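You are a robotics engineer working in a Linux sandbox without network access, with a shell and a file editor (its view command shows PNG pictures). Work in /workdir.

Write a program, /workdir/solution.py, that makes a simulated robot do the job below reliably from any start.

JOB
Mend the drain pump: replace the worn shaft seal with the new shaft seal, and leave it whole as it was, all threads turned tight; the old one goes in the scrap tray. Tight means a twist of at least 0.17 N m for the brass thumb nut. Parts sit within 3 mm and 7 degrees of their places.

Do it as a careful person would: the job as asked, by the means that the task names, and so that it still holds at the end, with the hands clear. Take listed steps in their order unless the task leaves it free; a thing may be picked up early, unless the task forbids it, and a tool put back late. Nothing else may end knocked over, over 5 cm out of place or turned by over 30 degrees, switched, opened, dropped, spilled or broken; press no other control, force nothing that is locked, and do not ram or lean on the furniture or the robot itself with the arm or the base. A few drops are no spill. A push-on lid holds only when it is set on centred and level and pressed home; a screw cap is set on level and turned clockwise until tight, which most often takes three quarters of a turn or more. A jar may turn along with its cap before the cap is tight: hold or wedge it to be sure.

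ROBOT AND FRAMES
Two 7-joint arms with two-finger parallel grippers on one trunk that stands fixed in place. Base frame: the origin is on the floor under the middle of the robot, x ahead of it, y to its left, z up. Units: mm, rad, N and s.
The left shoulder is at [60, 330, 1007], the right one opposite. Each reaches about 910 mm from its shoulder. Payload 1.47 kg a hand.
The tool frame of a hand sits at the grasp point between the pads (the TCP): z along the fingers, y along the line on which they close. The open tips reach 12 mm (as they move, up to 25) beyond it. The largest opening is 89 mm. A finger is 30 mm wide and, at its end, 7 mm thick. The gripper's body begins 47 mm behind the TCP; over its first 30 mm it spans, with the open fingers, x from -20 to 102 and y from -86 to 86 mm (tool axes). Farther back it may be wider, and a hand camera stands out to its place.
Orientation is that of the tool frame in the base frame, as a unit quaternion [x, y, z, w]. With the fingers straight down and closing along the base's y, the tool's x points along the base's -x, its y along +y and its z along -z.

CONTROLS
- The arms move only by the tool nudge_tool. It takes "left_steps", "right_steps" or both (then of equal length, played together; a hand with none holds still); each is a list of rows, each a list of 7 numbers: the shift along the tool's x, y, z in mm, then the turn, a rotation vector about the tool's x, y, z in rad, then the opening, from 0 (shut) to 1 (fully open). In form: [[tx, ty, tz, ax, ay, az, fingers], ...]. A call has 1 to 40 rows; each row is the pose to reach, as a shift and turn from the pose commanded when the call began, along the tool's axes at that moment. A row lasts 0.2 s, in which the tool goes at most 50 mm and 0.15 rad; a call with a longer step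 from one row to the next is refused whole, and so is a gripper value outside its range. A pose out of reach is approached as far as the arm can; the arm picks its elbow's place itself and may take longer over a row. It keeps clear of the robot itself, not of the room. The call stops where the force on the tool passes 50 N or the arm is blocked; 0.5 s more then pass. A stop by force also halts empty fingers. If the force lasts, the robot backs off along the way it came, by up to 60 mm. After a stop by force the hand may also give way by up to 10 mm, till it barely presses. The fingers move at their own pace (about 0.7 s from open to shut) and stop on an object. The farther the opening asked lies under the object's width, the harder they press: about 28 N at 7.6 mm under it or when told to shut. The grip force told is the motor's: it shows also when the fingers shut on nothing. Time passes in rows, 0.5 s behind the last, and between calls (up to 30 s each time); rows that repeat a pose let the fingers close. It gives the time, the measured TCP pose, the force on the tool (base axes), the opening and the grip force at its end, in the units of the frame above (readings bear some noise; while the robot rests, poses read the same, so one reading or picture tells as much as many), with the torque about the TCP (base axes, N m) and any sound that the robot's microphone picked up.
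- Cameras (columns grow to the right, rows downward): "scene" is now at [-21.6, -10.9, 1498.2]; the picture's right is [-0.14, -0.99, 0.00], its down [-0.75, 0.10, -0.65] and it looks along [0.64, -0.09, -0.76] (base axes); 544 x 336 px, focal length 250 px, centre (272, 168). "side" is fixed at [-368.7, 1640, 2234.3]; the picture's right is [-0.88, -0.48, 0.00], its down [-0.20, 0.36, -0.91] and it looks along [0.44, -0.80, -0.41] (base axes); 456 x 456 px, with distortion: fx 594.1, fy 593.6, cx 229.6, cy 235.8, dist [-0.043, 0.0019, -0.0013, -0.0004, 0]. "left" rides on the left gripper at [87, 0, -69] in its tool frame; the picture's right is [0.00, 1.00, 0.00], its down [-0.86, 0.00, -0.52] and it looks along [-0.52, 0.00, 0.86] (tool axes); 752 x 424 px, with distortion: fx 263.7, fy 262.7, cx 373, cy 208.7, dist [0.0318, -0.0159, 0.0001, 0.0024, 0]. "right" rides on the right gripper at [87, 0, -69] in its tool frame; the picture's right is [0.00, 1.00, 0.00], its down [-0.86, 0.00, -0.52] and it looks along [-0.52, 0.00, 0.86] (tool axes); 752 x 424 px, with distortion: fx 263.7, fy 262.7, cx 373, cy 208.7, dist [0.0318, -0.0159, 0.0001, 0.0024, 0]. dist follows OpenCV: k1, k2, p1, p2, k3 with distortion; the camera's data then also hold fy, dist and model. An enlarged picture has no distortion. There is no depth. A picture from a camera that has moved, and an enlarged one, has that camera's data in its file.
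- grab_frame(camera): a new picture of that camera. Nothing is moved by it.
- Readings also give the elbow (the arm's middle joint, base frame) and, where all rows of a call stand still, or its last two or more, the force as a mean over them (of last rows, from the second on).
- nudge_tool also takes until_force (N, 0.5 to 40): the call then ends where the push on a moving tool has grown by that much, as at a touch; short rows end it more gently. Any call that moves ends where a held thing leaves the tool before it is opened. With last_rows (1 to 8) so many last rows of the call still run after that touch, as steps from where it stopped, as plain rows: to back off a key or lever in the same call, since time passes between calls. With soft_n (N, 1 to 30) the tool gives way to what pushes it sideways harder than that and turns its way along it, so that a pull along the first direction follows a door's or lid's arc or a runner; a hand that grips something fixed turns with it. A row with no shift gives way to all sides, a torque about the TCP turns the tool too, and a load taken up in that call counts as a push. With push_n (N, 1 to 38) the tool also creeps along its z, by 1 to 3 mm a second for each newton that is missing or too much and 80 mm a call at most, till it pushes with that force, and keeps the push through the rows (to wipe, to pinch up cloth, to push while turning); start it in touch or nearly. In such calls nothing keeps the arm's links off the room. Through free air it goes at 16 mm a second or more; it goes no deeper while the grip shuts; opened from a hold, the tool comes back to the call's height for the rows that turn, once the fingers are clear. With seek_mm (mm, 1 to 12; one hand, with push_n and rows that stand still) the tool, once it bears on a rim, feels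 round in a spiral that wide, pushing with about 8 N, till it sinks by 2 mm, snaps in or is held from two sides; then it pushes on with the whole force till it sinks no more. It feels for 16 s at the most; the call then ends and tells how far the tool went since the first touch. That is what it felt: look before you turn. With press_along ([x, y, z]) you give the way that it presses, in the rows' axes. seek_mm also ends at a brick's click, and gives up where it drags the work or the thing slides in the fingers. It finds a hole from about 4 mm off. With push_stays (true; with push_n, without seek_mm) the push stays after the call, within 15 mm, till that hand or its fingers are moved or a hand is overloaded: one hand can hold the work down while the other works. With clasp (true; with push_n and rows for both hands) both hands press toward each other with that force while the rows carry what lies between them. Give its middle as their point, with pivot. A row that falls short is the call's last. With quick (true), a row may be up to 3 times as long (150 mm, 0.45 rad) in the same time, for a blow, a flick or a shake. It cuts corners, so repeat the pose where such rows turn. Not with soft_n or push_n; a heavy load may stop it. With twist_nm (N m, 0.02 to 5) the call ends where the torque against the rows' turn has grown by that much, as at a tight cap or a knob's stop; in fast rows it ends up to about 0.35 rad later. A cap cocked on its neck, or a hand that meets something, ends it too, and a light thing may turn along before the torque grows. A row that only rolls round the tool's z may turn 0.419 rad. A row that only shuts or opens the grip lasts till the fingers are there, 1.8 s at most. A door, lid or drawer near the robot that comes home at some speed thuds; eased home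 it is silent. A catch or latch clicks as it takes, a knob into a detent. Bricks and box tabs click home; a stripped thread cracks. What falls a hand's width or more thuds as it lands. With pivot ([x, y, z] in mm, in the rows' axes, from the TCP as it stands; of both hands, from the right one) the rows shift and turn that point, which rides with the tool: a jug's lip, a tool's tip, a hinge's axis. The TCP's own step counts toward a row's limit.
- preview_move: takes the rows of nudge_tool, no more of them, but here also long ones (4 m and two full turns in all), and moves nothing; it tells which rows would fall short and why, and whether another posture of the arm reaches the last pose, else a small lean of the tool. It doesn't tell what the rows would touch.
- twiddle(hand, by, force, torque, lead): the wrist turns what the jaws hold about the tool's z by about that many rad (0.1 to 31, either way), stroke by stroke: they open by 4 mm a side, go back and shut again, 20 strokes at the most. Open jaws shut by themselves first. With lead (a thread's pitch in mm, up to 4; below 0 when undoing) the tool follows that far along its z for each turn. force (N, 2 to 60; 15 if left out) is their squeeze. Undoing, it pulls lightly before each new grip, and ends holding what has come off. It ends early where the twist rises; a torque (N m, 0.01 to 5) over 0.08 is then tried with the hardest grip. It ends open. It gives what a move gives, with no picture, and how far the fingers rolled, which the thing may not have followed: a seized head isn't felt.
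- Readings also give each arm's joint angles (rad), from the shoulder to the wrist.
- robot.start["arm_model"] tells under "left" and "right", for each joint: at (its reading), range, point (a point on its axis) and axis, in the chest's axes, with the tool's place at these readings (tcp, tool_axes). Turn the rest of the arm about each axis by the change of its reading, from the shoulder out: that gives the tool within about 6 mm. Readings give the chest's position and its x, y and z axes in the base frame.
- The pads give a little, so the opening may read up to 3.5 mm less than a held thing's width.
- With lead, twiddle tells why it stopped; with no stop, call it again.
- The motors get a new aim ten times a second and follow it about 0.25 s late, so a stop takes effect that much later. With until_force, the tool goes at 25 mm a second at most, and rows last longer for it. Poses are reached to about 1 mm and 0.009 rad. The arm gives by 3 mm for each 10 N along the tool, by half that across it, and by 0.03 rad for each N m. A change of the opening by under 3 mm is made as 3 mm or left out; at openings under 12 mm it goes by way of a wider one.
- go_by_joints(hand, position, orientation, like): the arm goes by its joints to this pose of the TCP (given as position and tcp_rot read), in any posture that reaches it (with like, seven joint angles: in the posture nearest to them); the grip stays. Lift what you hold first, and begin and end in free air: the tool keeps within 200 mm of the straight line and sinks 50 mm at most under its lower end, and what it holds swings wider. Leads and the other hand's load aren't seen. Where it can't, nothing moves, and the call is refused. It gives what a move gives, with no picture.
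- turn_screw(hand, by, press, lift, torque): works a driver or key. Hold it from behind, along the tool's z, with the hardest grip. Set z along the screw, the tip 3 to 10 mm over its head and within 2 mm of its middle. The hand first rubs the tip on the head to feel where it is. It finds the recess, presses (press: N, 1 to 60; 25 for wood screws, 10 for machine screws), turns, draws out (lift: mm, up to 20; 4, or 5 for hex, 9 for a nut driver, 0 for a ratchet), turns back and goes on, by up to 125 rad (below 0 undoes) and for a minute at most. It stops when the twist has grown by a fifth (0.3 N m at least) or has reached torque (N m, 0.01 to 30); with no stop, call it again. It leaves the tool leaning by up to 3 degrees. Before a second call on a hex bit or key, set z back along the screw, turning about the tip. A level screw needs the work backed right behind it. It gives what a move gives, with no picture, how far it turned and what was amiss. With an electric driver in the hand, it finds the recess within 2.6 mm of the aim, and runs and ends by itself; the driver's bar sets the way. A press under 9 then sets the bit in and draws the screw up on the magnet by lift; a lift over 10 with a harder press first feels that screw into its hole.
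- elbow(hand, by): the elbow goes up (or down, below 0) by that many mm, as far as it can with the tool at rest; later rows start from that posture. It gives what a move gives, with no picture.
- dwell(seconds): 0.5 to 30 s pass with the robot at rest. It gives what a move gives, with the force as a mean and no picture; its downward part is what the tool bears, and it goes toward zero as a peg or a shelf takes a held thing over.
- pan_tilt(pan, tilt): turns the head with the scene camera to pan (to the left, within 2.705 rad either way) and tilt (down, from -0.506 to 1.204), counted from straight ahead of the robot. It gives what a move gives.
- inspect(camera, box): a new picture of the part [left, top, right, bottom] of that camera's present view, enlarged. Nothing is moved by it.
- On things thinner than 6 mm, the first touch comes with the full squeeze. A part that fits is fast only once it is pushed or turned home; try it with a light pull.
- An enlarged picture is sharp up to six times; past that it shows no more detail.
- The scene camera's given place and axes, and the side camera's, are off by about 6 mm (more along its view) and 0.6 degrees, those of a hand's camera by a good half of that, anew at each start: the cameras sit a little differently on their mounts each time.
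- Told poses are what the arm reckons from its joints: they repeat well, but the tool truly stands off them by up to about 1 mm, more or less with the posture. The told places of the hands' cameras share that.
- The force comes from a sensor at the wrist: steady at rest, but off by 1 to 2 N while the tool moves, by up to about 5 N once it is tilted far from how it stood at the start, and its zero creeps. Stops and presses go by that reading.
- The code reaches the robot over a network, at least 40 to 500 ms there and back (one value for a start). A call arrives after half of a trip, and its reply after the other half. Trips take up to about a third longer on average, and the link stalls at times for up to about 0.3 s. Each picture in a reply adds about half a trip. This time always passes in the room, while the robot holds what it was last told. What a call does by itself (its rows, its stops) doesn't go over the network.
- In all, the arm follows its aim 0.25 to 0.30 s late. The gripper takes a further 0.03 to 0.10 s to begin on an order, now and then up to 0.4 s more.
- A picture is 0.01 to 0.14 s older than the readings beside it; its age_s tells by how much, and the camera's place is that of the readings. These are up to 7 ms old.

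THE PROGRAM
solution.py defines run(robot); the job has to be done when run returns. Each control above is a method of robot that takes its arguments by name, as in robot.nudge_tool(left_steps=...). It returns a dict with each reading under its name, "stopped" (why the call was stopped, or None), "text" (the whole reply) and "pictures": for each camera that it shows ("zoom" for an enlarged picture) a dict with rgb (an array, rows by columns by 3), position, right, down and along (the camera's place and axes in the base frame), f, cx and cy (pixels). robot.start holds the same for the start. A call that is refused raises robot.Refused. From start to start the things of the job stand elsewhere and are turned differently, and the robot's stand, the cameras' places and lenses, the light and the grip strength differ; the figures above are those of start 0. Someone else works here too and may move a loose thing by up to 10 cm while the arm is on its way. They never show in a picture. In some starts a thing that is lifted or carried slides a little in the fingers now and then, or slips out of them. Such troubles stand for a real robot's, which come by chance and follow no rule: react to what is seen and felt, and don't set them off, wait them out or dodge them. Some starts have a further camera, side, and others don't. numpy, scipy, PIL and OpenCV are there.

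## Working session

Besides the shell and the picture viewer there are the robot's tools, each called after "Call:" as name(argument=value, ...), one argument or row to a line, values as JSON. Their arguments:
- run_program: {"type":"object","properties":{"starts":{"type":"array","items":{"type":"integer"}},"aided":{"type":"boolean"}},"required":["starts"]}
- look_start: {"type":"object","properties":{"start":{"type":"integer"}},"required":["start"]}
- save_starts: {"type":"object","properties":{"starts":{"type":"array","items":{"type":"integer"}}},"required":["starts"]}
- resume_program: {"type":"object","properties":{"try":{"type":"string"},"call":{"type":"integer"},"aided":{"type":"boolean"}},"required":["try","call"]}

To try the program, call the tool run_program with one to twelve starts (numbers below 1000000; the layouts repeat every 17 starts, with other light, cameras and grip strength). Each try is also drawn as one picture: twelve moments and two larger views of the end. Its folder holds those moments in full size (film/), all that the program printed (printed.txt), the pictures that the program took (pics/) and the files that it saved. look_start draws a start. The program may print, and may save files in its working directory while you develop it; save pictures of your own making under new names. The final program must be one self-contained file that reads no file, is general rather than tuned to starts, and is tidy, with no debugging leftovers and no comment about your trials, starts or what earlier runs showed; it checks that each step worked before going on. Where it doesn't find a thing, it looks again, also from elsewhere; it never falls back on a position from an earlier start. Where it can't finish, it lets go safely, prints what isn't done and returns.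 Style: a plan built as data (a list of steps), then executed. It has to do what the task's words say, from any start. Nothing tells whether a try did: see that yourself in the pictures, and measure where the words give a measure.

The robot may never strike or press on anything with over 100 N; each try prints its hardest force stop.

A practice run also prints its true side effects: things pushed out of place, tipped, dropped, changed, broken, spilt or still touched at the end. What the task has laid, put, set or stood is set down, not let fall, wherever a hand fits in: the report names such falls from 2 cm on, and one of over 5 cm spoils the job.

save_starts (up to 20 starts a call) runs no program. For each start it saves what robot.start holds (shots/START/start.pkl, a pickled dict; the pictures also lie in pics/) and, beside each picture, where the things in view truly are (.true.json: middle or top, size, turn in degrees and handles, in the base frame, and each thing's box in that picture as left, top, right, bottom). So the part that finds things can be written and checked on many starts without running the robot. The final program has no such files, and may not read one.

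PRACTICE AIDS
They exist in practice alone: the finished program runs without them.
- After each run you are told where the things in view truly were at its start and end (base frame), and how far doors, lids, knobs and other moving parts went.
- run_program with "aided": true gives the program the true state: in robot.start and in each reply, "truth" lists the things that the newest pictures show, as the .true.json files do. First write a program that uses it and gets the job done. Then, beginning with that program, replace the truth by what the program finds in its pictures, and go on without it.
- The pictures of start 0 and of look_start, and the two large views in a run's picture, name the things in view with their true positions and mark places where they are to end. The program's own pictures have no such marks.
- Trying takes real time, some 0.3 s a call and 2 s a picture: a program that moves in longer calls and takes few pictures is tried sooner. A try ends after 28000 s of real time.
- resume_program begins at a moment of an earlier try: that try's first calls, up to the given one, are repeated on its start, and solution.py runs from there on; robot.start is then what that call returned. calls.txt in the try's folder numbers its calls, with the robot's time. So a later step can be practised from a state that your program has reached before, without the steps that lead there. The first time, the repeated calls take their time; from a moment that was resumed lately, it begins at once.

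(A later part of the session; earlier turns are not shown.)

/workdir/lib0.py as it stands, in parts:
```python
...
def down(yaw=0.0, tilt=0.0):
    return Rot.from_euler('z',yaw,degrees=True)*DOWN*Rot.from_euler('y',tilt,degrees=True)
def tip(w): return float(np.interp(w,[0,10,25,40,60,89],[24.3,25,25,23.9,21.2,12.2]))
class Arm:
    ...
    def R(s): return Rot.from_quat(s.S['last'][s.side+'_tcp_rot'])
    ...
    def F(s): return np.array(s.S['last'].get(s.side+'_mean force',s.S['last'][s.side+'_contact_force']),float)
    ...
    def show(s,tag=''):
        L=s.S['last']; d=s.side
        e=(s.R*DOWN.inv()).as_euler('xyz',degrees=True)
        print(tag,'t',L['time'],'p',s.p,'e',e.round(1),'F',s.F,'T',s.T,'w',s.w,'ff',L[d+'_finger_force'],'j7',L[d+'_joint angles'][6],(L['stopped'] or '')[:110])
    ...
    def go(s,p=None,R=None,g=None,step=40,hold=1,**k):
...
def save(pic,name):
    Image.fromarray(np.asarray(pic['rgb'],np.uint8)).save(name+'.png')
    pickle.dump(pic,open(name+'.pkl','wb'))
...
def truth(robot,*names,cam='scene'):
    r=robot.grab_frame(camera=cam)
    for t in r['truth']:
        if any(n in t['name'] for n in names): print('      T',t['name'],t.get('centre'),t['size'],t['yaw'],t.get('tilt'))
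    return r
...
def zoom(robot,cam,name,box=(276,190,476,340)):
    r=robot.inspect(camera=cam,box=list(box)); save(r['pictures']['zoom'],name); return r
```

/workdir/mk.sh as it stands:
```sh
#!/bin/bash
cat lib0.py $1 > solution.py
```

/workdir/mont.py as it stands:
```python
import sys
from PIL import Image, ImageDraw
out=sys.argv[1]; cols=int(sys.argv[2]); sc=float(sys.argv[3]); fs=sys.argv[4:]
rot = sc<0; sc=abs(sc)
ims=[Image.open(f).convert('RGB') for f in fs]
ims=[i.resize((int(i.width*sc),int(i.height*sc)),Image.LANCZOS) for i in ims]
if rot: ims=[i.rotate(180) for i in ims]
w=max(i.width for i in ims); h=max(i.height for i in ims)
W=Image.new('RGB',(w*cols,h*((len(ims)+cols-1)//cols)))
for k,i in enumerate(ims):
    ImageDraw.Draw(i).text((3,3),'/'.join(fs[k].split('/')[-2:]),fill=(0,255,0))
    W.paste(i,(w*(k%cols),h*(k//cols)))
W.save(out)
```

Call:
resume_program(
  try="008_start0",
  call=12,
  aided=true,
)

```text
start 0: the program ran to its end; ended at 262 s after 75 calls; force stops 0; side effects: none; picture: runs/009_start0/film.png
truly, at the start (base frame, mm): new shaft seal middle [709.0, -82.0, 748.0], turned -113.0 degrees; back plate middle [665.0, 30.0, 798.0], turned -90.0 degrees; pump cover middle [661.0, 30.0, 824.0], turned -90.0 degrees; brass thumb nut middle [720.0, 30.0, 840.0], turned -90.0 degrees; brass thumb nut middle [642.0, 80.0, 840.0], turned -90.0 degrees; brass thumb nut middle [642.0, -20.0, 840.0], turned -90.0 degrees; scrap tray top [519.0, -139.0, 744.0], turned -40.0 degrees; scrap tray middle [519.0, -139.0, 752.0], turned -40.0 degrees; pump kit board middle [620.0, 30.0, 735.0], turned -90.0 degrees; pump motor middle [665.0, 30.0, 792.0], turned -90.0 degrees
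truly, at the end (base frame, mm): new shaft seal middle [709.0, -82.0, 748.0], turned -113.0 degrees; back plate middle [665.0, 30.0, 798.0], turned -90.0 degrees; pump cover middle [661.0, 31.0, 824.0], turned -90.0 degrees; impeller cap middle [665.0, 30.0, 835.0], turned -90.0 degrees; brass thumb nut middle [502.0, 277.0, 748.0], turned -65.0 degrees; brass thumb nut middle [496.0, 161.0, 748.0], turned -114.0 degrees; brass thumb nut middle [496.0, 220.0, 748.0], turned -107.0 degrees; scrap tray top [519.0, -139.0, 744.0], turned -40.0 degrees; pump motor middle [665.0, 30.0, 792.0], turned -90.0 degrees; pump kit board middle [620.0, 30.0, 735.0], turned -90.0 degrees; scrap tray middle [519.0, -139.0, 752.0], turned -40.0 degrees; leaflet middle [927.0, 98.0, 863.0], turned -91.0 degrees
6 -0.03] w 24.3 ff 22.6 j7 0.726 
turns 3.06 t 199.9 p [714.   27.4 863.3] e [  -0.    14.9 -154.4] F [-1.  -0.4  0.5] T [-0.1  -0.03 -0.05] w 24.3 ff 22.6 j7 0.737 
turns 3.33 t 203.3 p [713.8  27.3 863.3] e [   0.1   14.7 -154.4] F [-2.8  0.6  0.1] T [-0.06  0.04 -0.03] w 24.8 ff 23.1 j7 0.731 
turns 3.61 t 206.7 p [714.5  27.6 863.9] e [  -0.    14.9 -154.1] F [-0.6 -0.3  1.4] T [-0.05 -0.06 -0.03] w 24.8 ff 22.5 j7 0.731 
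turns 3.89 t 210.4 p [714.1  27.4 864.3] e [   0.1   14.7 -154.2] F [-3.9  0.6  1.1] T [-0.03 -0.03 -0.03] w 24.3 ff 27.1 j7 0.738 
turns 4.17 t 214.0 p [714.3  27.4 864.3] e [  -0.    15.  -154.5] F [-3.   0.3  0.2] T [-0.22  0.   -0.03] w 24.3 ff 22.2 j7 0.726 
turns 4.44 t 217.6 p [714.   27.3 864.7] e [   0.1   14.8 -154.5] F [-3.9 -0.4  0.3] T [-0.02 -0.08 -0.01] w 24.8 ff 22.7 j7 0.735 
turns 4.72 t 221.7 p [714.6  27.5 865.5] e [  -0.    14.9 -154.4] F [-1.6  0.2  1.9] T [-0.07 -0.05 -0.06] w 24.8 ff 22.1 j7 0.737 
turns 5.00 t 225.3 p [713.6  26.8 864.7] e [  -0.    14.5 -154.5] F [-4.1  1.   0.8] T [-0.16  0.   -0.02] w 24.3 ff 27.5 j7 0.74 
turns 5.28 t 228.7 p [714.1  27.4 864.9] e [   0.1   14.6 -154.3] F [-3.3  1.2  0.3] T [-0.03 -0.02 -0.02] w 24.3 ff 27.0 j7 0.731 
turns 5.56 t 232.5 p [714.4  27.5 866.1] e [   0.1   14.7 -154.4] F [-1.  -0.2  0.2] T [-0.11 -0.03 -0.05] w 24.8 ff 23.6 j7 0.74 
turns 5.83 t 235.9 p [714.2  27.4 866.5] e [   0.1   14.7 -154.4] F [-3.4  0.2  1.6] T [-0.06 -0.02 -0.03] w 24.8 ff 27.3 j7 0.74 
turns 6.11 t 239.9 p [714.3  27.4 866.6] e [  -0.    14.5 -154.4] F [-2.4  -1.11 -5.61] T [-0.11 -0.11 -0.01] w 24.3 ff 27.4 j7 0.744 
turns 6.39 t 244.4 p [714.9  27.5 871.1] e [  -0.2   14.7 -154.5] F [-1.5   0.15  0.42] T [-0.08 -0.05 -0.03] w 24.3 ff 22.6 j7 0.75 
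      T brass thumb nut [721.0, 30.0, 850.0] [25.0, 25.0, 16.0] -15.0 1
      T brass thumb nut [496.0, 161.0, 748.0] [25.0, 25.0, 16.0] -114.0 0
      T brass thumb nut [496.0, 220.0, 748.0] [25.0, 25.0, 16.0] -107.0 0
set down t 254.3 p [495.2 280.3 768.6] e [  0.4  15.  155.8] F [-0.4 -0.3 -0.2] T [ 0.02 -0.07  0.02] w 24.3 ff 22.5 j7 -1.065 stopped in row 5 (left hand): the force on the tool changed by as much as was asked; the commanded pose now li
      T pump cover [661.0, 31.0, 824.0] [116.0, 135.0, 60.0] -90.0 0
      T brass thumb nut [502.0, 277.0, 748.0] [25.0, 25.0, 16.0] -65.0 0
      T brass thumb nut [496.0, 161.0, 748.0] [25.0, 25.0, 16.0] -114.0 0
      T brass thumb nut [496.0, 220.0, 748.0] [25.0, 25.0, 16.0] -107.0 0
```

```bash
cd /workdir; cat $(ls -d runs/* | tail -1)/printed.txt | head -42 | cut -c1-140
```

```text
turns 6.39 t 65.8 p [641.5  80.1 869.6] e [  0.   -0.1 -27.2] F [-0.06  0.06 -0.35] T [-0.02 -0.03 -0.01] w 24.0 ff 27.5 j7 2.646 
      T brass thumb nut [720.0, 30.0, 840.0] [25.0, 25.0, 16.0] -90.0 0
      T brass thumb nut [641.0, 80.0, 850.0] [25.0, 25.0, 16.0] 49.0 0
      T brass thumb nut [642.0, -20.0, 840.0] [25.0, 25.0, 16.0] -90.0 0
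 t 67.4 p [641.6  80.7 894.9] e [  0.1  -0.2 -27.2] F [-0.1  0.3 -0.4] T [-0.05 -0.03 -0.01] w 24.0 ff 28.0 j7 2.662 
set down t 75.9 p [495.2 161.  767.5] e [  0.   0. 170.] F [0.1 0.3 0.1] T [-0.04  0.01 -0.01] w 24.0 ff 27.3 j7 -0.127 stopped in row 5 (le
 t 82.2 p [641.5 -20.  898.8] e [  0.   -0.1 170. ] F [ 0.   0.  -0.3] T [ 0.   -0.01 -0.02] w 38.4 ff 0.0 j7 0.18 
 t 85.9 p [640.8 -20.6 858.8] e [ 0.1 -0.   4.8] F [ 0.   0.2 -0.4] T [-0.03  0.   -0.01] w 38.4 ff 0.1 j7 -2.536 
turns 0.92 t 90.2 p [641.1 -19.4 860.3] e [  0.2   0.2 -24.7] F [-1.4  4.5  1.4] T [ 0.   -0.07 -0.03] w 24.8 ff 27.7 j7 2.915 
turns 1.83 t 98.6 p [641.7 -19.6 861.1] e [  0.1   0.  -25. ] F [-1.5  3.8  1.1] T [ 0.   -0.01 -0.04] w 24.8 ff 22.5 j7 2.916 
turns 2.75 t 107.4 p [641.5 -19.7 861.9] e [  0.1  -0.1 -25.1] F [-0.8  3.8  0.7] T [-0.04  0.03 -0.04] w 24.8 ff 22.6 j7 2.922 
turns 3.67 t 115.4 p [641.2 -19.6 862.9] e [  0.2   0.2 -25. ] F [-0.7  3.4  1.4] T [ 0.06 -0.01 -0.02] w 24.8 ff 22.4 j7 2.918 
turns 4.58 t 123.7 p [641.4 -19.5 864.3] e [  0.2   0.2 -24.7] F [-0.5  3.3  2.1] T [-0.06  0.   -0.03] w 24.8 ff 27.9 j7 2.922 
turns 5.50 t 132.5 p [641.7 -19.7 865.2] e [  0.2   0.2 -24.8] F [ 1.67  2.48 -3.87] T [-0.01 -0.07 -0.02] w 24.8 ff 22.4 j7 2.923 
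turns 6.42 t 141.5 p [641.6 -20.3 869.1] e [  0.2  -0.1 -25.1] F [ 0.16  1.52 -0.89] T [ 0.02 -0.06  0.  ] w 24.8 ff 22.1 j7 2.925 
      T brass thumb nut [720.0, 30.0, 840.0] [25.0, 25.0, 16.0] -90.0 0
      T brass thumb nut [495.0, 161.0, 748.0] [25.0, 25.0, 16.0] -114.0 0
      T brass thumb nut [641.0, -21.0, 849.0] [25.0, 25.0, 16.0] 58.0 0
 t 143.1 p [641.2 -20.9 894.7] e [  0.2  -0.2 -25.2] F [-0.2  0.  -0.5] T [ 0.01 -0.04 -0.01] w 24.8 ff 22.1 j7 2.939 
set down t 151.9 p [495.2 219.8 767.9] e [ -0.1   0.1 169.8] F [-0.5  0.3  0.1] T [-0.02 -0.05  0.  ] w 24.8 ff 27.9 j7 -0.25 stopped in row
 t 162.1 p [717.8  36.4 859.6] e [  0.1  15.1 105.6] F [ 0.1 -0.3 -0.1] T [0.04 0.   0.  ] w 38.7 ff 0.1 j7 -1.154 
turns 0.28 t 164.3 p [714.2  27.2 860.6] e [   0.1   14.8 -154.4] F [-0.3  0.1  1.9] T [ 0.03 -0.05 -0.05] w 24.0 ff 27.2 j7 0.717 
turns 0.56 t 167.7 p [714.   27.1 860.3] e [   0.1   14.7 -154.4] F [-0.2 -0.6 -0.1] T [ 0.01 -0.16 -0.07] w 24.3 ff 22.6 j7 0.726 
turns 0.83 t 171.2 p [713.5  27.  860.9] e [  -0.1   14.9 -154.6] F [-3.5  0.5  2.2] T [-0.05 -0.03 -0.04] w 24.8 ff 23.1 j7 0.716 
turns 1.11 t 175.1 p [714.2  27.3 860.9] e [  -0.    14.9 -154.3] F [-0.9  0.1  0. ] T [-0.08 -0.05 -0.03] w 24.8 ff 22.1 j7 0.731 
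turns 1.39 t 178.7 p [714.3  27.5 861.4] e [   0.    15.  -154.1] F [-0.8  0.   1.2] T [-0.12 -0.11 -0.05] w 24.3 ff 27.2 j7 0.74 
turns 1.67 t 182.2 p [713.7  27.3 861.3] e [   0.2   14.7 -154.3] F [-3.4  0.4  0.1] T [-0.03 -0.04 -0.04] w 24.3 ff 22.1 j7 0.733 
turns 1.94 t 185.6 p [713.7  27.2 861.5] e [   0.1   14.8 -154.5] F [-4.   0.2  0.4] T [-0.12 -0.04 -0.03] w 24.8 ff 23.3 j7 0.723 
turns 2.22 t 189.1 p [714.9  27.8 862.9] e [  -0.1   15.  -154.2] F [ 2.6 -1.5  0.7] T [-0.03 -0.14 -0.06] w 24.8 ff 22.9 j7 0.731 
turns 2.50 t 192.9 p [714.   27.4 862.8] e [  -0.    14.7 -154.3] F [-3.2  0.   1.3] T [-0.1  -0.01 -0.05] w 24.3 ff 26.9 j7 0.737 
turns 2.78 t 196.3 p [713.8  27.3 862.3] e [   0.    14.6 -154.5] F [-3.   1.2  0. ] T [-0.06 -0.06 -0.03] w 24.3 ff 22.6 j7 0.726 
turns 3.06 t 199.9 p [714.   27.4 863.3] e [  -0.    14.9 -154.4] F [-1.  -0.4  0.5] T [-0.1  -0.03 -0.05] w 24.3 ff 22.6 j7 0.737 
turns 3.33 t 203.3 p [713.8  27.3 863.3] e [   0.1   14.7 -154.4] F [-2.8  0.6  0.1] T [-0.06  0.04 -0.03] w 24.8 ff 23.1 j7 0.731 
turns 3.61 t 206.7 p [714.5  27.6 863.9] e [  -0.    14.9 -154.1] F [-0.6 -0.3  1.4] T [-0.05 -0.06 -0.03] w 24.8 ff 22.5 j7 0.731 
turns 3.89 t 210.4 p [714.1  27.4 864.3] e [   0.1   14.7 -154.2] F [-3.9  0.6  1.1] T [-0.03 -0.03 -0.03] w 24.3 ff 27.1 j7 0.738 
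turns 4.17 t 214.0 p [714.3  27.4 864.3] e [  -0.    15.  -154.5] F [-3.   0.3  0.2] T [-0.22  0.   -0.03] w 24.3 ff 22.2 j7 0.726 
turns 4.44 t 217.6 p [714.   27.3 864.7] e [   0.1   14.8 -154.5] F [-3.9 -0.4  0.3] T [-0.02 -0.08 -0.01] w 24.8 ff 22.7 j7 0.735 
turns 4.72 t 221.7 p [714.6  27.5 865.5] e [  -0.    14.9 -154.4] F [-1.6  0.2  1.9] T [-0.07 -0.05 -0.06] w 24.8 ff 22.1 j7 0.737 
turns 5.00 t 225.3 p [713.6  26.8 864.7] e [  -0.    14.5 -154.5] F [-4.1  1.   0.8] T [-0.16  0.   -0.02] w 24.3 ff 27.5 j7 0.74 
turns 5.28 t 228.7 p [714.1  27.4 864.9] e [   0.1   14.6 -154.3] F [-3.3  1.2  0.3] T [-0.03 -0.02 -0.02] w 24.3 ff 27.0 j7 0.731 
turns 5.56 t 232.5 p [714.4  27.5 866.1] e [   0.1   14.7 -154.4] F [-1.  -0.2  0.2] T [-0.11 -0.03 -0.05] w 24.8 ff 23.6 j7 0.74 
turns 5.83 t 235.9 p [714.2  27.4 866.5] e [   0.1   14.7 -154.4] F [-3.4  0.2  1.6] T [-0.06 -0.02 -0.03] w 24.8 ff 27.3 j7 0.74 
```

```bash
cd /workdir; cat >> lib0.py <<'E'
def park(L,spot,part_bottom):
    p=L.ap.copy(); L.go([*spot,p[2]]); z=740-part_bottom
    L.go([*spot,z+4]); L.go([*spot,z-3],step=1.5,until_force=2,hold=0); L.show('set down'); 
    L.go(g=(L.w+14)/88.8,hold=1); L.go(L.ap+[0,0,45])
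E
cat > e1.py <<'E'
def run(robot):
    S={'last':robot.start}
    L=Arm(robot,'left',S); R=Arm(robot,'right',S)
    P=np.array([665,30.0])
    L.go([*P,900],down(180),g=0.55); L.go([*P,861],step=15); L.go(g=0,hold=3); L.show('cover')
    zoom(robot,'left','cover_held',(226,110,526,330))
    for dz in (2,6,20,55):
        L.go([*P,861+dz],step=10,hold=3); L.show('lift')
    zoom(robot,'left','cover_up',(226,110,526,330))
    park(L,P+(30,240),794-861); zoom(robot,'left','cover_parked',(226,110,526,330))
    L.go(L.ap+[0,0,70]); L.go([*P,910],g=0.5)
    zoom(robot,'left','in1',(276,130,476,290))
    truth(robot,'cover','cap','imp','seal','plate',cam='left')
    R.go([600,-150,950],down(0)); R.go([665,-100,880],down(80,-40),g=1); R.show()
    zoom(robot,'right','side1',(226,110,526,330))
    R.go([500,-200,1000],down(0))
    L.go([*P,854.5],g=0.35,step=15); L.go(g=0,hold=3); L.show('cap')
    for dz in (1,2,3,4,5,6,7,8,10,12):
        L.go([*P,854.5+dz],hold=2); L.show('pull')
        if L.F[2]<-13: break
    truth(robot,'motor','cap','imp',cam='left')
E
./mk.sh e1.py; cat runs/009_start0/calls.txt | tail -2
```

```text
86 261.2 s inspect
87 261.5 s grab_frame
```

Call:
resume_program(
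  try="009_start0",
  call=87,
  aided=true,
)

```text
start 0: the program ran to its end; ended at 312 s after 36 calls; force stops 0; side effects: pump cap is still touched; picture: runs/010_start0/film.png
truly, at the start (base frame, mm): new shaft seal middle [709.0, -82.0, 748.0], turned -113.0 degrees; back plate middle [665.0, 30.0, 798.0], turned -90.0 degrees; pump cover middle [661.0, 30.0, 824.0], turned -90.0 degrees; brass thumb nut middle [720.0, 30.0, 840.0], turned -90.0 degrees; brass thumb nut middle [642.0, 80.0, 840.0], turned -90.0 degrees; brass thumb nut middle [642.0, -20.0, 840.0], turned -90.0 degrees; scrap tray top [519.0, -139.0, 744.0], turned -40.0 degrees; scrap tray middle [519.0, -139.0, 752.0], turned -40.0 degrees; pump kit board middle [620.0, 30.0, 735.0], turned -90.0 degrees; pump motor middle [665.0, 30.0, 792.0], turned -90.0 degrees
truly, at the end (base frame, mm): new shaft seal middle [709.0, -82.0, 748.0], turned -113.0 degrees; back plate middle [665.0, 30.0, 798.0], turned -90.0 degrees; impeller middle [665.0, 30.0, 818.0], turned -90.0 degrees; pump cover middle [692.0, 270.0, 770.0], turned -90.0 degrees; impeller cap middle [665.0, 30.0, 847.0], turned -90.0 degrees; brass thumb nut middle [502.0, 277.0, 748.0], turned -65.0 degrees; brass thumb nut middle [495.0, 161.0, 748.0], turned -114.0 degrees; brass thumb nut middle [496.0, 220.0, 748.0], turned -107.0 degrees; scrap tray top [519.0, -139.0, 744.0], turned -40.0 degrees; pump motor middle [665.0, 30.0, 792.0], turned -90.0 degrees; pump kit board middle [620.0, 30.0, 735.0], turned -90.0 degrees; scrap tray middle [519.0, -139.0, 752.0], turned -40.0 degrees; leaflet middle [927.0, 98.0, 863.0], turned -91.0 degrees
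1  -0.1 179.8] F [-0.38  0.01 -1.24] T [-0.02 -0.05 -0.01] w 33.9 ff 27.7 j7 0.265 
lift t 272.7 p [665.1  30.6 915.7] e [ -0.1  -0.1 179.8] F [-0.31  0.04 -1.11] T [-0.01 -0.03  0.  ] w 33.9 ff 28.2 j7 0.279 
set down t 278.4 p [695.7 270.6 806.8] e [ -0.1  -0.  179.8] F [-0.6 -0.1  0.4] T [ 0.1  -0.08  0.01] w 33.9 ff 28.2 j7 -0.187 stopped in row 5 (left hand): the force on the tool changed by as much as was asked; the commanded pose now li
      T new shaft seal [709.0, -82.0, 748.0] [26.0, 26.0, 16.0] -113.0 0
      T back plate [665.0, 30.0, 798.0] [92.0, 92.0, 20.0] -90.0 0
      T impeller [665.0, 30.0, 818.0] [56.0, 56.0, 20.0] -90.0 0
      T pump cover [692.0, 270.0, 770.0] [116.0, 135.0, 60.0] -90.0 0
      T impeller cap [665.0, 30.0, 835.0] [18.0, 18.0, 13.0] -90.0 0
 t 290.7 p [ 641.7 -116.8  904.1] e [  7.4 -26.3  48.5] F [ 0.7 -0.6 -1. ] T [0.15 0.06 0.05] w 88.8 ff 0.1 j7 -3.054 
cap t 298.3 p [665.8  30.  854.5] e [ -0.1  -0.1 179.8] F [-0.51  0.09  0.16] T [-0.01 -0.09 -0.01] w 17.9 ff 27.9 j7 0.246 
pull t 300.4 p [665.8  30.  854.5] e [ -0.1  -0.1 179.8] F [ 0.15 -0.25 -0.4 ] T [ 0.01 -0.12  0.01] w 17.9 ff 28.0 j7 0.246 
pull t 301.6 p [665.9  30.  854.5] e [ -0.1  -0.1 179.8] F [ 0.41 -0.49 -4.71] T [-0.01 -0.11 -0.01] w 17.9 ff 27.9 j7 0.248 
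pull t 302.8 p [665.9  30.  854.5] e [ -0.1  -0.1 179.8] F [ 0.29 -0.57 -7.61] T [-0.03 -0.09  0.  ] w 17.9 ff 28.2 j7 0.248 
pull t 304.1 p [665.9  30.  854.5] e [ -0.1  -0.1 179.8] F [  0.19  -0.63 -10.51] T [ 0.02 -0.09  0.  ] w 17.9 ff 27.9 j7 0.248 
pull t 306.1 p [665.5  29.7 859.5] e [ -0.1  -0.1 179.8] F [-0.32 -0.05 -0.01] T [-0.02 -0.06  0.  ] w 17.9 ff 27.9 j7 0.25 
pull t 307.4 p [665.5  30.  860.7] e [ -0.1  -0.  179.8] F [-0.25 -0.03 -0.19] T [-0.02 -0.06 -0.01] w 17.9 ff 27.7 j7 0.25 
pull t 308.6 p [665.5  29.8 861.6] e [ -0.1  -0.  179.8] F [-0.35 -0.11 -0.14] T [ 0.04 -0.06 -0.01] w 17.9 ff 27.7 j7 0.25 
pull t 309.8 p [665.5  29.8 862.5] e [ -0.1  -0.  179.8] F [-0.32  0.01 -0.1 ] T [ 0.   -0.06  0.  ] w 17.9 ff 27.6 j7 0.251 
pull t 311.1 p [665.2  29.9 864.4] e [ -0.1  -0.  179.8] F [-0.27  0.   -0.04] T [ 0.03 -0.06 -0.01] w 17.9 ff 27.6 j7 0.251 
pull t 312.3 p [665.5  29.9 866.3] e [ -0.1  -0.  179.8] F [-0.49 -0.04 -0.11] T [-0.01 -0.09 -0.01] w 17.9 ff 28.3 j7 0.253 
      T impeller [665.0, 30.0, 818.0] [56.0, 56.0, 20.0] -90.0 0
      T impeller cap [665.0, 30.0, 847.0] [18.0, 18.0, 13.0] -90.0 0
      T pump motor [665.0, 30.0, 792.0] [156.0, 156.0, 104.0] -90.0 0
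```

```bash
cd /workdir; d=$(ls -d runs/* | tail -1); cat $d/printed.txt | head -22 | cut -c1-140; python3 mont.py tmp/a.png 2 1 $d/cover_held.png $d/cover_parked.png $d/in1.png $d/side1.png
```

```text
cover t 265.8 p [664.8  30.7 860.7] e [ -0.1  -0.1 179.8] F [-0.26  0.03  0.07] T [ 0.01 -0.06 -0.01] w 33.9 ff 27.7 j7 0.255 
lift t 267.6 p [664.9  30.9 862.4] e [ -0.1  -0.1 179.8] F [-0.39  0.04 -1.17] T [-0.02 -0.05 -0.01] w 33.9 ff 27.6 j7 0.255 
lift t 269.0 p [665.1  30.4 867.3] e [ -0.1  -0.1 179.8] F [-0.41  0.   -1.11] T [-0.02 -0.07 -0.01] w 33.9 ff 27.7 j7 0.258 
lift t 270.6 p [664.7  30.2 881. ] e [ -0.1  -0.1 179.8] F [-0.38  0.01 -1.24] T [-0.02 -0.05 -0.01] w 33.9 ff 27.7 j7 0.265 
lift t 272.7 p [665.1  30.6 915.7] e [ -0.1  -0.1 179.8] F [-0.31  0.04 -1.11] T [-0.01 -0.03  0.  ] w 33.9 ff 28.2 j7 0.279 
set down t 278.4 p [695.7 270.6 806.8] e [ -0.1  -0.  179.8] F [-0.6 -0.1  0.4] T [ 0.1  -0.08  0.01] w 33.9 ff 28.2 j7 -0.187 stopped in ro
      T new shaft seal [709.0, -82.0, 748.0] [26.0, 26.0, 16.0] -113.0 0
      T back plate [665.0, 30.0, 798.0] [92.0, 92.0, 20.0] -90.0 0
      T impeller [665.0, 30.0, 818.0] [56.0, 56.0, 20.0] -90.0 0
      T pump cover [692.0, 270.0, 770.0] [116.0, 135.0, 60.0] -90.0 0
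      T impeller cap [665.0, 30.0, 835.0] [18.0, 18.0, 13.0] -90.0 0
 t 290.7 p [ 641.7 -116.8  904.1] e [  7.4 -26.3  48.5] F [ 0.7 -0.6 -1. ] T [0.15 0.06 0.05] w 88.8 ff 0.1 j7 -3.054 
cap t 298.3 p [665.8  30.  854.5] e [ -0.1  -0.1 179.8] F [-0.51  0.09  0.16] T [-0.01 -0.09 -0.01] w 17.9 ff 27.9 j7 0.246 
pull t 300.4 p [665.8  30.  854.5] e [ -0.1  -0.1 179.8] F [ 0.15 -0.25 -0.4 ] T [ 0.01 -0.12  0.01] w 17.9 ff 28.0 j7 0.246 
pull t 301.6 p [665.9  30.  854.5] e [ -0.1  -0.1 179.8] F [ 0.41 -0.49 -4.71] T [-0.01 -0.11 -0.01] w 17.9 ff 27.9 j7 0.248 
pull t 302.8 p [665.9  30.  854.5] e [ -0.1  -0.1 179.8] F [ 0.29 -0.57 -7.61] T [-0.03 -0.09  0.  ] w 17.9 ff 28.2 j7 0.248 
pull t 304.1 p [665.9  30.  854.5] e [ -0.1  -0.1 179.8] F [  0.19  -0.63 -10.51] T [ 0.02 -0.09  0.  ] w 17.9 ff 27.9 j7 0.248 
pull t 306.1 p [665.5  29.7 859.5] e [ -0.1  -0.1 179.8] F [-0.32 -0.05 -0.01] T [-0.02 -0.06  0.  ] w 17.9 ff 27.9 j7 0.25 
pull t 307.4 p [665.5  30.  860.7] e [ -0.1  -0.  179.8] F [-0.25 -0.03 -0.19] T [-0.02 -0.06 -0.01] w 17.9 ff 27.7 j7 0.25 
pull t 308.6 p [665.5  29.8 861.6] e [ -0.1  -0.  179.8] F [-0.35 -0.11 -0.14] T [ 0.04 -0.06 -0.01] w 17.9 ff 27.7 j7 0.25 
pull t 309.8 p [665.5  29.8 862.5] e [ -0.1  -0.  179.8] F [-0.32  0.01 -0.1 ] T [ 0.   -0.06  0.  ] w 17.9 ff 27.6 j7 0.251 
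pull t 311.1 p [665.2  29.9 864.4] e [ -0.1  -0.  179.8] F [-0.27  0.   -0.04] T [ 0.03 -0.06 -0.01] w 17.9 ff 27.6 j7 0.251 
```

View /workdir/tmp/a.png

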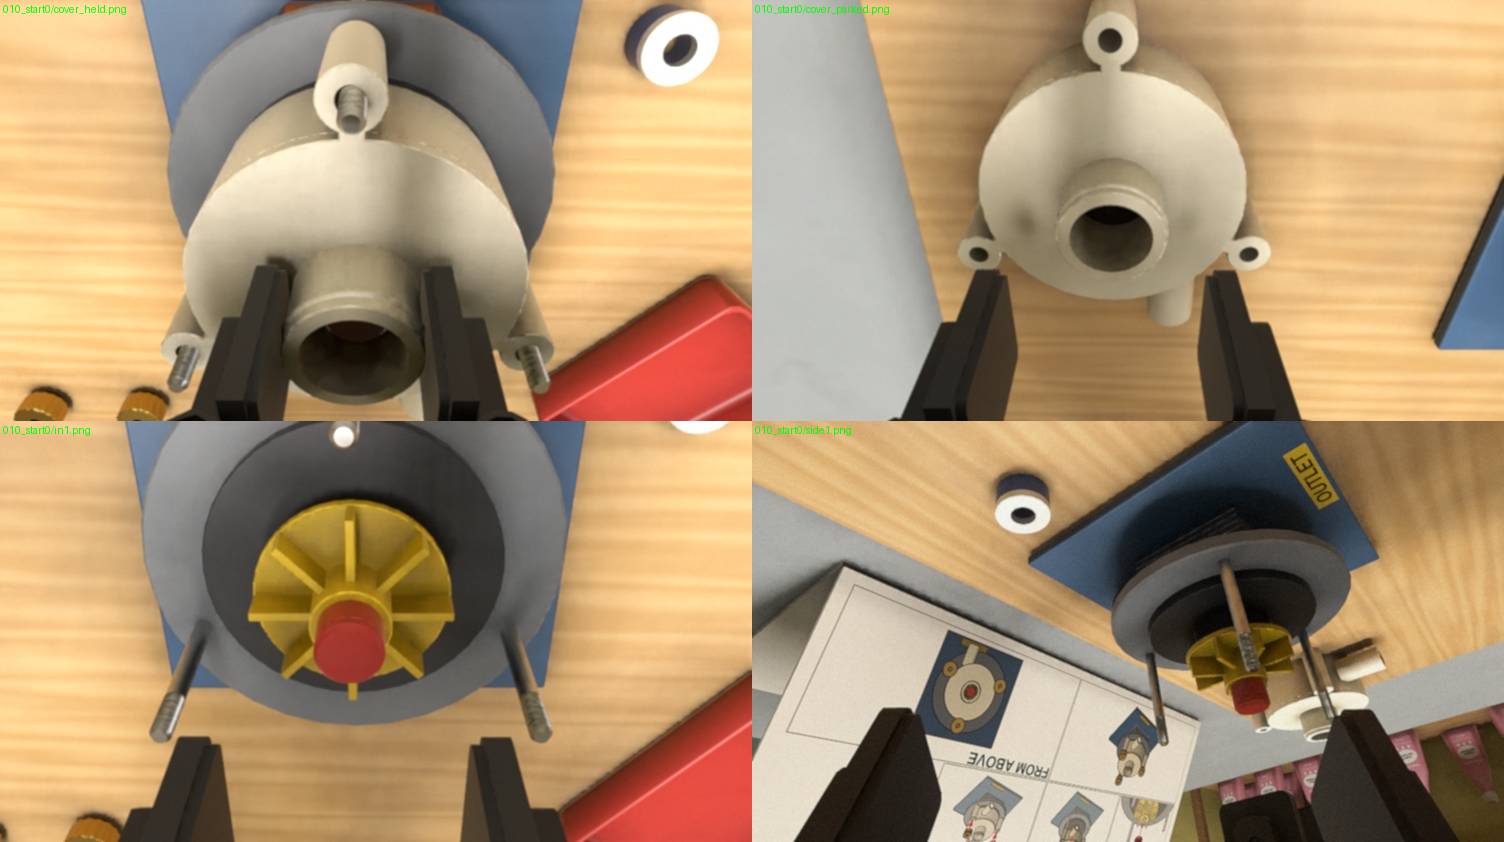

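```bash
cd /workdir; cat > e1.py <<'E'
B=(276,130,476,290)
def run(robot):
    S={'last':robot.start}
    L=Arm(robot,'left',S); R=Arm(robot,'right',S)
    P=np.array([665,30.0]); D=down(180)
    L.go([*P,900],D,g=0.55); L.go([*P,861],step=15); L.go(g=0,hold=2)
    L.go([*P,920],step=15); park(L,P+(30,240),794-861)
    L.go(L.ap+[0,0,70]); L.go([*P,900],g=0.35)
    L.go([*P,854.5],step=15); L.go(g=0,hold=2); zoom(robot,'left','cap_held')
    L.go([*P,862],step=1); L.go([*P,885]); zoom(robot,'left','cap_up')
    park(L,P+(-30,130),828-854.5); zoom(robot,'left','cap_parked',B)
    L.go(L.ap+[0,0,80]); L.go([*P,900],g=70/88.8); zoom(robot,'left','in2',B)
    z=809.5+tip(56)
    L.go([*P,z],step=20); L.go(g=0,hold=2); L.show('imp'); zoom(robot,'left','imp_held',(256,170,496,340))
    for dz in (2,5,15,35,70):
        L.go([*P,z+dz],step=10,hold=3); L.show('lift')
    zoom(robot,'left','imp_up',(256,170,496,340))
    park(L,P+(-90,265),808-z); zoom(robot,'left','imp_parked',B)
    L.go(L.ap+[0,0,80]); L.go([*P,880],g=58/88.8); zoom(robot,'left','in3',B)
    z=797+24
    L.go([*P,z],step=20,until_force=6); L.go(g=0,hold=2); L.show('plate'); zoom(robot,'left','plate_held',(226,110,526,330))
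    for dz in (2,5,15,35,70):
        L.go([*P,z+dz],step=10,hold=3); L.show('lift')
    zoom(robot,'left','plate_up',(226,110,526,330))
    park(L,P+(-100,160),788-z); zoom(robot,'left','plate_parked',B)
    L.go(L.ap+[0,0,90]); L.go([*P,875],g=40/88.8); zoom(robot,'left','in4',B)
    r=truth(robot,'seal','motor','plate','imp',cam='left')
    t=[t for t in r['truth'] if 'worn' in t['name'] and 'foot_top_z' in t][0]
    z=t['foot_top_z'][1]-9+25
    L.go([*P,z],step=15,until_force=6); L.go(g=0,hold=2); L.show('seal'); zoom(robot,'left','seal_held')
    free=False
    for dz in (2,3,4,5,6,7,8):
        L.go([*P,z+dz],hold=2); L.show('pull')
        if dz>2 and L.F[2]>-2: free=True; break
    truth(robot,'seal','motor',cam='left')
    if not free: L.go([*P,z])
    az=15; Q=down(az,-35); tipp=np.array([*(P-42*np.array([np.cos(np.radians(az)),np.sin(np.radians(az))])),788+5]); p=tipp-Q.apply([0,0,25])
    R.go([450,-120,900],Q,g=0.05); R.show(); R.go(p-Q.apply([0,0,60])); R.show(); R.go(p+[0,0,8],step=15,until_force=5); R.show('near')
    R.go(p-[0,0,8],step=1.5,until_force=4,hold=0); R.show('touch'); zoom(robot,'right','hold_r',(176,100,576,400))
    r=robot.inspect(camera='scene',box=[170,60,330,200]); save(r['pictures']['zoom'],'hold_s')
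    for i in range(3): R.go(R.ap-[0,0,2],hold=2); R.show('press')
    if not free:
        for dz in range(2,14):
            L.go([*P,z+dz],hold=2); L.show('pull')
            if dz>2 and L.F[2]>-2: free=True; break
    R.go(R.ap+[0,0,15]); R.go(R.ap-Q.apply([0,0,120])); R.go([366,-300,1050],down(0))
    L.go([*P,z+60],step=10); L.show(); zoom(robot,'left','seal_up')
    park(L,P+(-140,20),t['foot_top_z'][0]-z); zoom(robot,'left','seal_parked',B)
    L.go(L.ap+[0,0,90]); L.go([*P,875],g=60/88.8); zoom(robot,'left','in5',B)
    L.go([665,30,900],down(180,30)); L.go([720,30,880],down(180,-30)); zoom(robot,'left','in5b',(226,110,526,330))
    L.go([*P,900],D); truth(robot,'seal','motor','plate','imp','nut','cover',cam='scene')
E
./mk.sh e1.py
```

```text
(no output)
```

Call:
resume_program(
  try="009_start0",
  call=87,
  aided=true,
)

```text
start 0: the program ran to its end; ended at 413 s after 115 calls; force stops 0; side effects: none; picture: runs/011_start0/film.png
truly, at the start (base frame, mm): new shaft seal middle [709.0, -82.0, 748.0], turned -113.0 degrees; back plate middle [665.0, 30.0, 798.0], turned -90.0 degrees; pump cover middle [661.0, 30.0, 824.0], turned -90.0 degrees; brass thumb nut middle [720.0, 30.0, 840.0], turned -90.0 degrees; brass thumb nut middle [642.0, 80.0, 840.0], turned -90.0 degrees; brass thumb nut middle [642.0, -20.0, 840.0], turned -90.0 degrees; scrap tray top [519.0, -139.0, 744.0], turned -40.0 degrees; scrap tray middle [519.0, -139.0, 752.0], turned -40.0 degrees; pump kit board middle [620.0, 30.0, 735.0], turned -90.0 degrees; pump motor middle [665.0, 30.0, 792.0], turned -90.0 degrees
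truly, at the end (base frame, mm): new shaft seal middle [709.0, -82.0, 748.0], turned -113.0 degrees; back plate middle [563.0, 190.0, 750.0], turned -90.0 degrees; impeller middle [575.0, 295.0, 750.0], turned -90.0 degrees; pump cover middle [692.0, 270.0, 770.0], turned -90.0 degrees; impeller cap middle [636.0, 159.0, 746.0], turned -90.0 degrees; brass thumb nut middle [502.0, 277.0, 748.0], turned -65.0 degrees; brass thumb nut middle [496.0, 161.0, 748.0], turned -114.0 degrees; brass thumb nut middle [496.0, 220.0, 748.0], turned -107.0 degrees; worn shaft seal middle [523.0, 50.0, 748.0], turned -90.0 degrees; scrap tray top [519.0, -139.0, 744.0], turned -40.0 degrees; pump motor middle [662.0, 31.0, 792.0], turned -90.0 degrees; pump kit board middle [620.0, 30.0, 735.0], turned -90.0 degrees; scrap tray middle [519.0, -139.0, 752.0], turned -40.0 degrees; leaflet middle [927.0, 98.0, 863.0], turned -91.0 degrees
  0.  ] w 4.5 ff 0.0 j7 -1.969 
pull t 375.3 p [665.9  30.5 825.6] e [ -0.2   0.2 179.9] F [ 1.41 -0.88 -4.41] T [ 0.02 -0.17 -0.02] w 25.9 ff 27.7 j7 0.264 
pull t 376.5 p [665.9  30.5 825.6] e [ -0.2   0.2 180. ] F [ 1.21 -0.9  -7.7 ] T [ 0.02 -0.14 -0.01] w 25.9 ff 28.2 j7 0.264 
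pull t 377.8 p [665.7  30.8 826.8] e [ -0.2   0.1 180. ] F [-0.1  -0.38 -8.78] T [ 0.01 -0.07 -0.01] w 25.9 ff 28.7 j7 0.264 
pull t 379.0 p [665.8  30.8 828.1] e [ -0.2   0.2 179.9] F [-0.29 -0.27 -8.77] T [ 0.   -0.05  0.  ] w 25.9 ff 28.1 j7 0.264 
pull t 380.2 p [665.8  30.8 828.3] e [ -0.2   0.2 180. ] F [-0.05 -0.44 -8.76] T [ 0.01 -0.13  0.  ] w 25.9 ff 28.1 j7 0.264 
pull t 381.4 p [665.6  30.9 829.5] e [ -0.2   0.1 180. ] F [-0.47 -0.27 -8.83] T [ 0.04 -0.07 -0.01] w 25.9 ff 28.0 j7 0.264 
pull t 382.7 p [665.3  30.8 830.9] e [ -0.2   0.2 180. ] F [-0.2  -0.28 -8.88] T [ 0.01 -0.11  0.  ] w 25.9 ff 27.5 j7 0.265 
pull t 383.9 p [665.5  30.9 831.8] e [ -0.2   0.1 180. ] F [-0.2  -0.25 -8.91] T [ 0.   -0.06  0.  ] w 25.9 ff 28.3 j7 0.265 
pull t 385.1 p [665.8  30.8 833.1] e [ -0.2  -0.  179.9] F [-1.91  0.16 -8.63] T [-0.01  0.   -0.01] w 25.9 ff 27.5 j7 0.265 
pull t 386.4 p [666.   30.9 835. ] e [ -0.2   0.2 179.9] F [-1.05 -0.15 -6.97] T [-0.03 -0.05 -0.01] w 25.9 ff 27.8 j7 0.265 
pull t 387.6 p [666.   30.9 835. ] e [ -0.2   0.2 179.9] F [-0.09 -0.3  -6.51] T [-0.03 -0.09 -0.01] w 25.9 ff 28.1 j7 0.265 
pull t 388.9 p [666.2  30.9 839.2] e [ -0.2   0.3 179.9] F [-0.64  0.17 -2.94] T [-0.05 -0.1  -0.01] w 25.9 ff 28.1 j7 0.267 
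 t 396.0 p [665.5  31.2 885.3] e [ -0.2   0.1 179.9] F [-0.6 -0.1  0. ] T [ 0.01 -0.1   0.  ] w 25.9 ff 27.2 j7 0.284 
set down t 401.0 p [526.1  50.5 773.9] e [ -0.2   0.1 180. ] F [-0.3  0.  -0.2] T [-0.01 -0.04 -0.02] w 25.9 ff 27.7 j7 0.279 
      T new shaft seal [709.0, -82.0, 748.0] [26.0, 26.0, 16.0] -113.0 0
      T back plate [563.0, 190.0, 750.0] [92.0, 92.0, 20.0] -90.0 0
      T impeller [575.0, 295.0, 750.0] [56.0, 56.0, 20.0] -90.0 0
      T pump cover [692.0, 270.0, 770.0] [116.0, 135.0, 60.0] -90.0 0
      T impeller cap [636.0, 159.0, 746.0] [18.0, 18.0, 13.0] -90.0 0
      T brass thumb nut [502.0, 277.0, 748.0] [25.0, 25.0, 16.0] -65.0 0
      T brass thumb nut [496.0, 161.0, 748.0] [25.0, 25.0, 16.0] -114.0 0
      T brass thumb nut [496.0, 220.0, 748.0] [25.0, 25.0, 16.0] -107.0 0
      T worn shaft seal [523.0, 50.0, 748.0] [26.0, 26.0, 16.0] -90.0 0
      T pump motor [662.0, 31.0, 792.0] [156.0, 156.0, 104.0] -90.0 0
```

```bash
cd /workdir; d=$(ls -d runs/* | tail -1); cat $d/printed.txt | head -36 | cut -c1-130; python3 mont.py tmp/a.png 2 1 $d/in2.png $d/imp_parked.png $d/in3.png $d/in4.png $d/in5.png $d/in5b.png
```

```text
set down t 272.6 p [695.9 270.6 806.7] e [ -0.1  -0.  179.8] F [ 0.2 -0.1 -0.2] T [ 0.   -0.11 -0.01] w 33.9 ff 28.3 j7 -0.178 sto
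set down t 290.6 p [635.  159.5 766.3] e [  0.    0.  179.9] F [-0.4  0.2  0.3] T [-0.03 -0.08 -0.01] w 17.9 ff 27.4 j7 -0.009 sto
imp t 299.6 p [665.4  29.7 831.9] e [ -0.1   0.2 179.9] F [ 1.11 -0.54  0.84] T [ 0.04 -0.1  -0.01] w 55.7 ff 27.9 j7 0.264 
lift t 301.4 p [665.3  29.7 831.9] e [ -0.1   0.3 179.9] F [ 3.44 -1.44 -1.69] T [ 0.04 -0.15  0.  ] w 55.7 ff 27.3 j7 0.264 
lift t 302.8 p [665.3  29.7 831.9] e [ -0.1   0.1 179.9] F [ 3.15 -1.72 -5.29] T [-0.01 -0.17 -0.01] w 55.7 ff 27.9 j7 0.264 
lift t 304.2 p [663.8  30.8 841.4] e [ -0.2  -0.1 179.9] F [ -0.72   0.42 -11.07] T [ 0.04 -0.03 -0.01] w 55.7 ff 27.9 j7 0.267 
lift t 305.9 p [665.1  29.8 866.6] e [ -0.1   0.2 179.9] F [-0.67  0.09 -0.51] T [-0.03 -0.06 -0.01] w 55.7 ff 27.8 j7 0.276 
lift t 307.9 p [664.4  29.9 901.3] e [ -0.1   0.2 179.9] F [-0.46  0.13 -0.26] T [-0.01 -0.07 -0.01] w 55.7 ff 27.2 j7 0.29 
set down t 313.6 p [575.3 295.2 763.9] e [ -0.1   0.1 179.9] F [-0.4  0.   0.2] T [ 0.   -0.09 -0.02] w 55.7 ff 27.7 j7 -0.269 sto
plate t 325.0 p [664.5  30.1 821.7] e [ -0.2   0.1 179.9] F [-0.3   0.15 -0.04] T [ 0.02 -0.07 -0.02] w 41.9 ff 28.2 j7 0.257 
lift t 326.7 p [664.6  30.3 823.2] e [ -0.2   0.1 180. ] F [-0.47 -0.15 -0.72] T [ 0.03 -0.07  0.  ] w 41.9 ff 27.6 j7 0.257 
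lift t 328.1 p [664.3  30.2 826. ] e [ -0.2   0.1 180. ] F [-0.29 -0.15 -0.65] T [-0.03 -0.01 -0.01] w 41.9 ff 28.5 j7 0.258 
lift t 329.6 p [664.5  30.  836.4] e [ -0.2   0.1 179.9] F [-0.65  0.14 -0.76] T [ 0.03 -0.13 -0.01] w 41.9 ff 27.6 j7 0.262 
lift t 331.2 p [664.7  29.7 856.1] e [ -0.2   0.1 180. ] F [-0.45 -0.21 -0.57] T [ 0.01 -0.07 -0.02] w 41.9 ff 28.0 j7 0.271 
lift t 333.2 p [665.2  30.  891.1] e [ -0.2   0.1 180. ] F [-0.46 -0.16 -0.67] T [ 0.03 -0.04 -0.01] w 41.9 ff 27.6 j7 0.284 
set down t 338.4 p [564.7 189.9 773.5] e [ -0.2   0.1 179.9] F [-0.3 -0.2 -0.4] T [ 0.04 -0.07 -0.01] w 41.9 ff 27.6 j7 -0.033 sto
      T new shaft seal [709.0, -82.0, 748.0] [26.0, 26.0, 16.0] -113.0 0
      T back plate [563.0, 190.0, 750.0] [92.0, 92.0, 20.0] -90.0 0
      T impeller [575.0, 295.0, 750.0] [56.0, 56.0, 20.0] -90.0 0
      T impeller cap [636.0, 159.0, 746.0] [18.0, 18.0, 13.0] -90.0 0
      T worn shaft seal [663.0, 31.0, 796.0] [26.0, 26.0, 16.0] -90.0 0
      T pump motor [663.0, 31.0, 792.0] [156.0, 156.0, 104.0] -90.0 0
seal t 349.8 p [665.1  30.6 820.3] e [ -0.2   0.1 180. ] F [-0.63  0.27  0.16] T [ 0.03 -0.08  0.01] w 25.9 ff 27.7 j7 0.26 
pull t 351.4 p [665.1  30.6 820.3] e [ -0.2   0.1 180. ] F [ 1.1  -0.4  -3.73] T [ 0.02 -0.14 -0.02] w 25.9 ff 28.2 j7 0.26 
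pull t 352.6 p [665.1  30.6 820.3] e [ -0.2   0.1 180. ] F [ 0.79 -0.69 -7.04] T [ 0.04 -0.14 -0.01] w 25.9 ff 27.7 j7 0.26 
pull t 353.9 p [665.1  30.6 821.3] e [ -0.2   0.1 180. ] F [-0.21 -0.47 -8.64] T [ 0.01 -0.07 -0.01] w 25.9 ff 27.6 j7 0.26 
pull t 355.1 p [665.   30.6 822.4] e [ -0.2   0.1 180. ] F [-0.7  -0.31 -8.65] T [ 0.03 -0.07 -0.02] w 25.9 ff 28.2 j7 0.26 
pull t 356.3 p [664.9  30.7 823.8] e [ -0.2   0.1 180. ] F [-0.64 -0.29 -8.84] T [ 0.   -0.11 -0.01] w 25.9 ff 28.1 j7 0.262 
pull t 357.6 p [665.   30.6 824.6] e [ -0.2   0.1 180. ] F [-0.77 -0.28 -8.8 ] T [-0.02 -0.08 -0.01] w 25.9 ff 28.0 j7 0.262 
pull t 358.8 p [665.   30.7 825.9] e [ -0.2   0.1 180. ] F [-0.81 -0.36 -8.84] T [ 0.02 -0.09 -0.01] w 25.9 ff 28.2 j7 0.262 
      T new shaft seal [709.0, -82.0, 748.0] [26.0, 26.0, 16.0] -113.0 0
      T worn shaft seal [663.0, 31.0, 801.0] [26.0, 26.0, 16.0] -90.0 0
      T pump motor [663.0, 31.0, 792.0] [156.0, 156.0, 104.0] -90.0 0
 t 362.4 p [ 450.1 -119.2  900.2] e [ -0.3 -35.1  15. ] F [ 0.7 -0.3 -0.4] T [0.05 0.04 0.04] w 4.0 ff 0.0 j7 -1.962 
 t 364.4 p [577.    7.3 863. ] e [ -0.2 -35.1  15. ] F [ 0.8 -0.6 -0.4] T [0.09 0.06 0.05] w 4.0 ff 0.1 j7 -1.997 
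near t 367.3 p [610.5  15.7 822.3] e [ -0.2 -35.1  15. ] F [ 0.7 -0.6 -0.4] T [0.08 0.05 0.05] w 4.0 ff 0.1 j7 -1.97 
```

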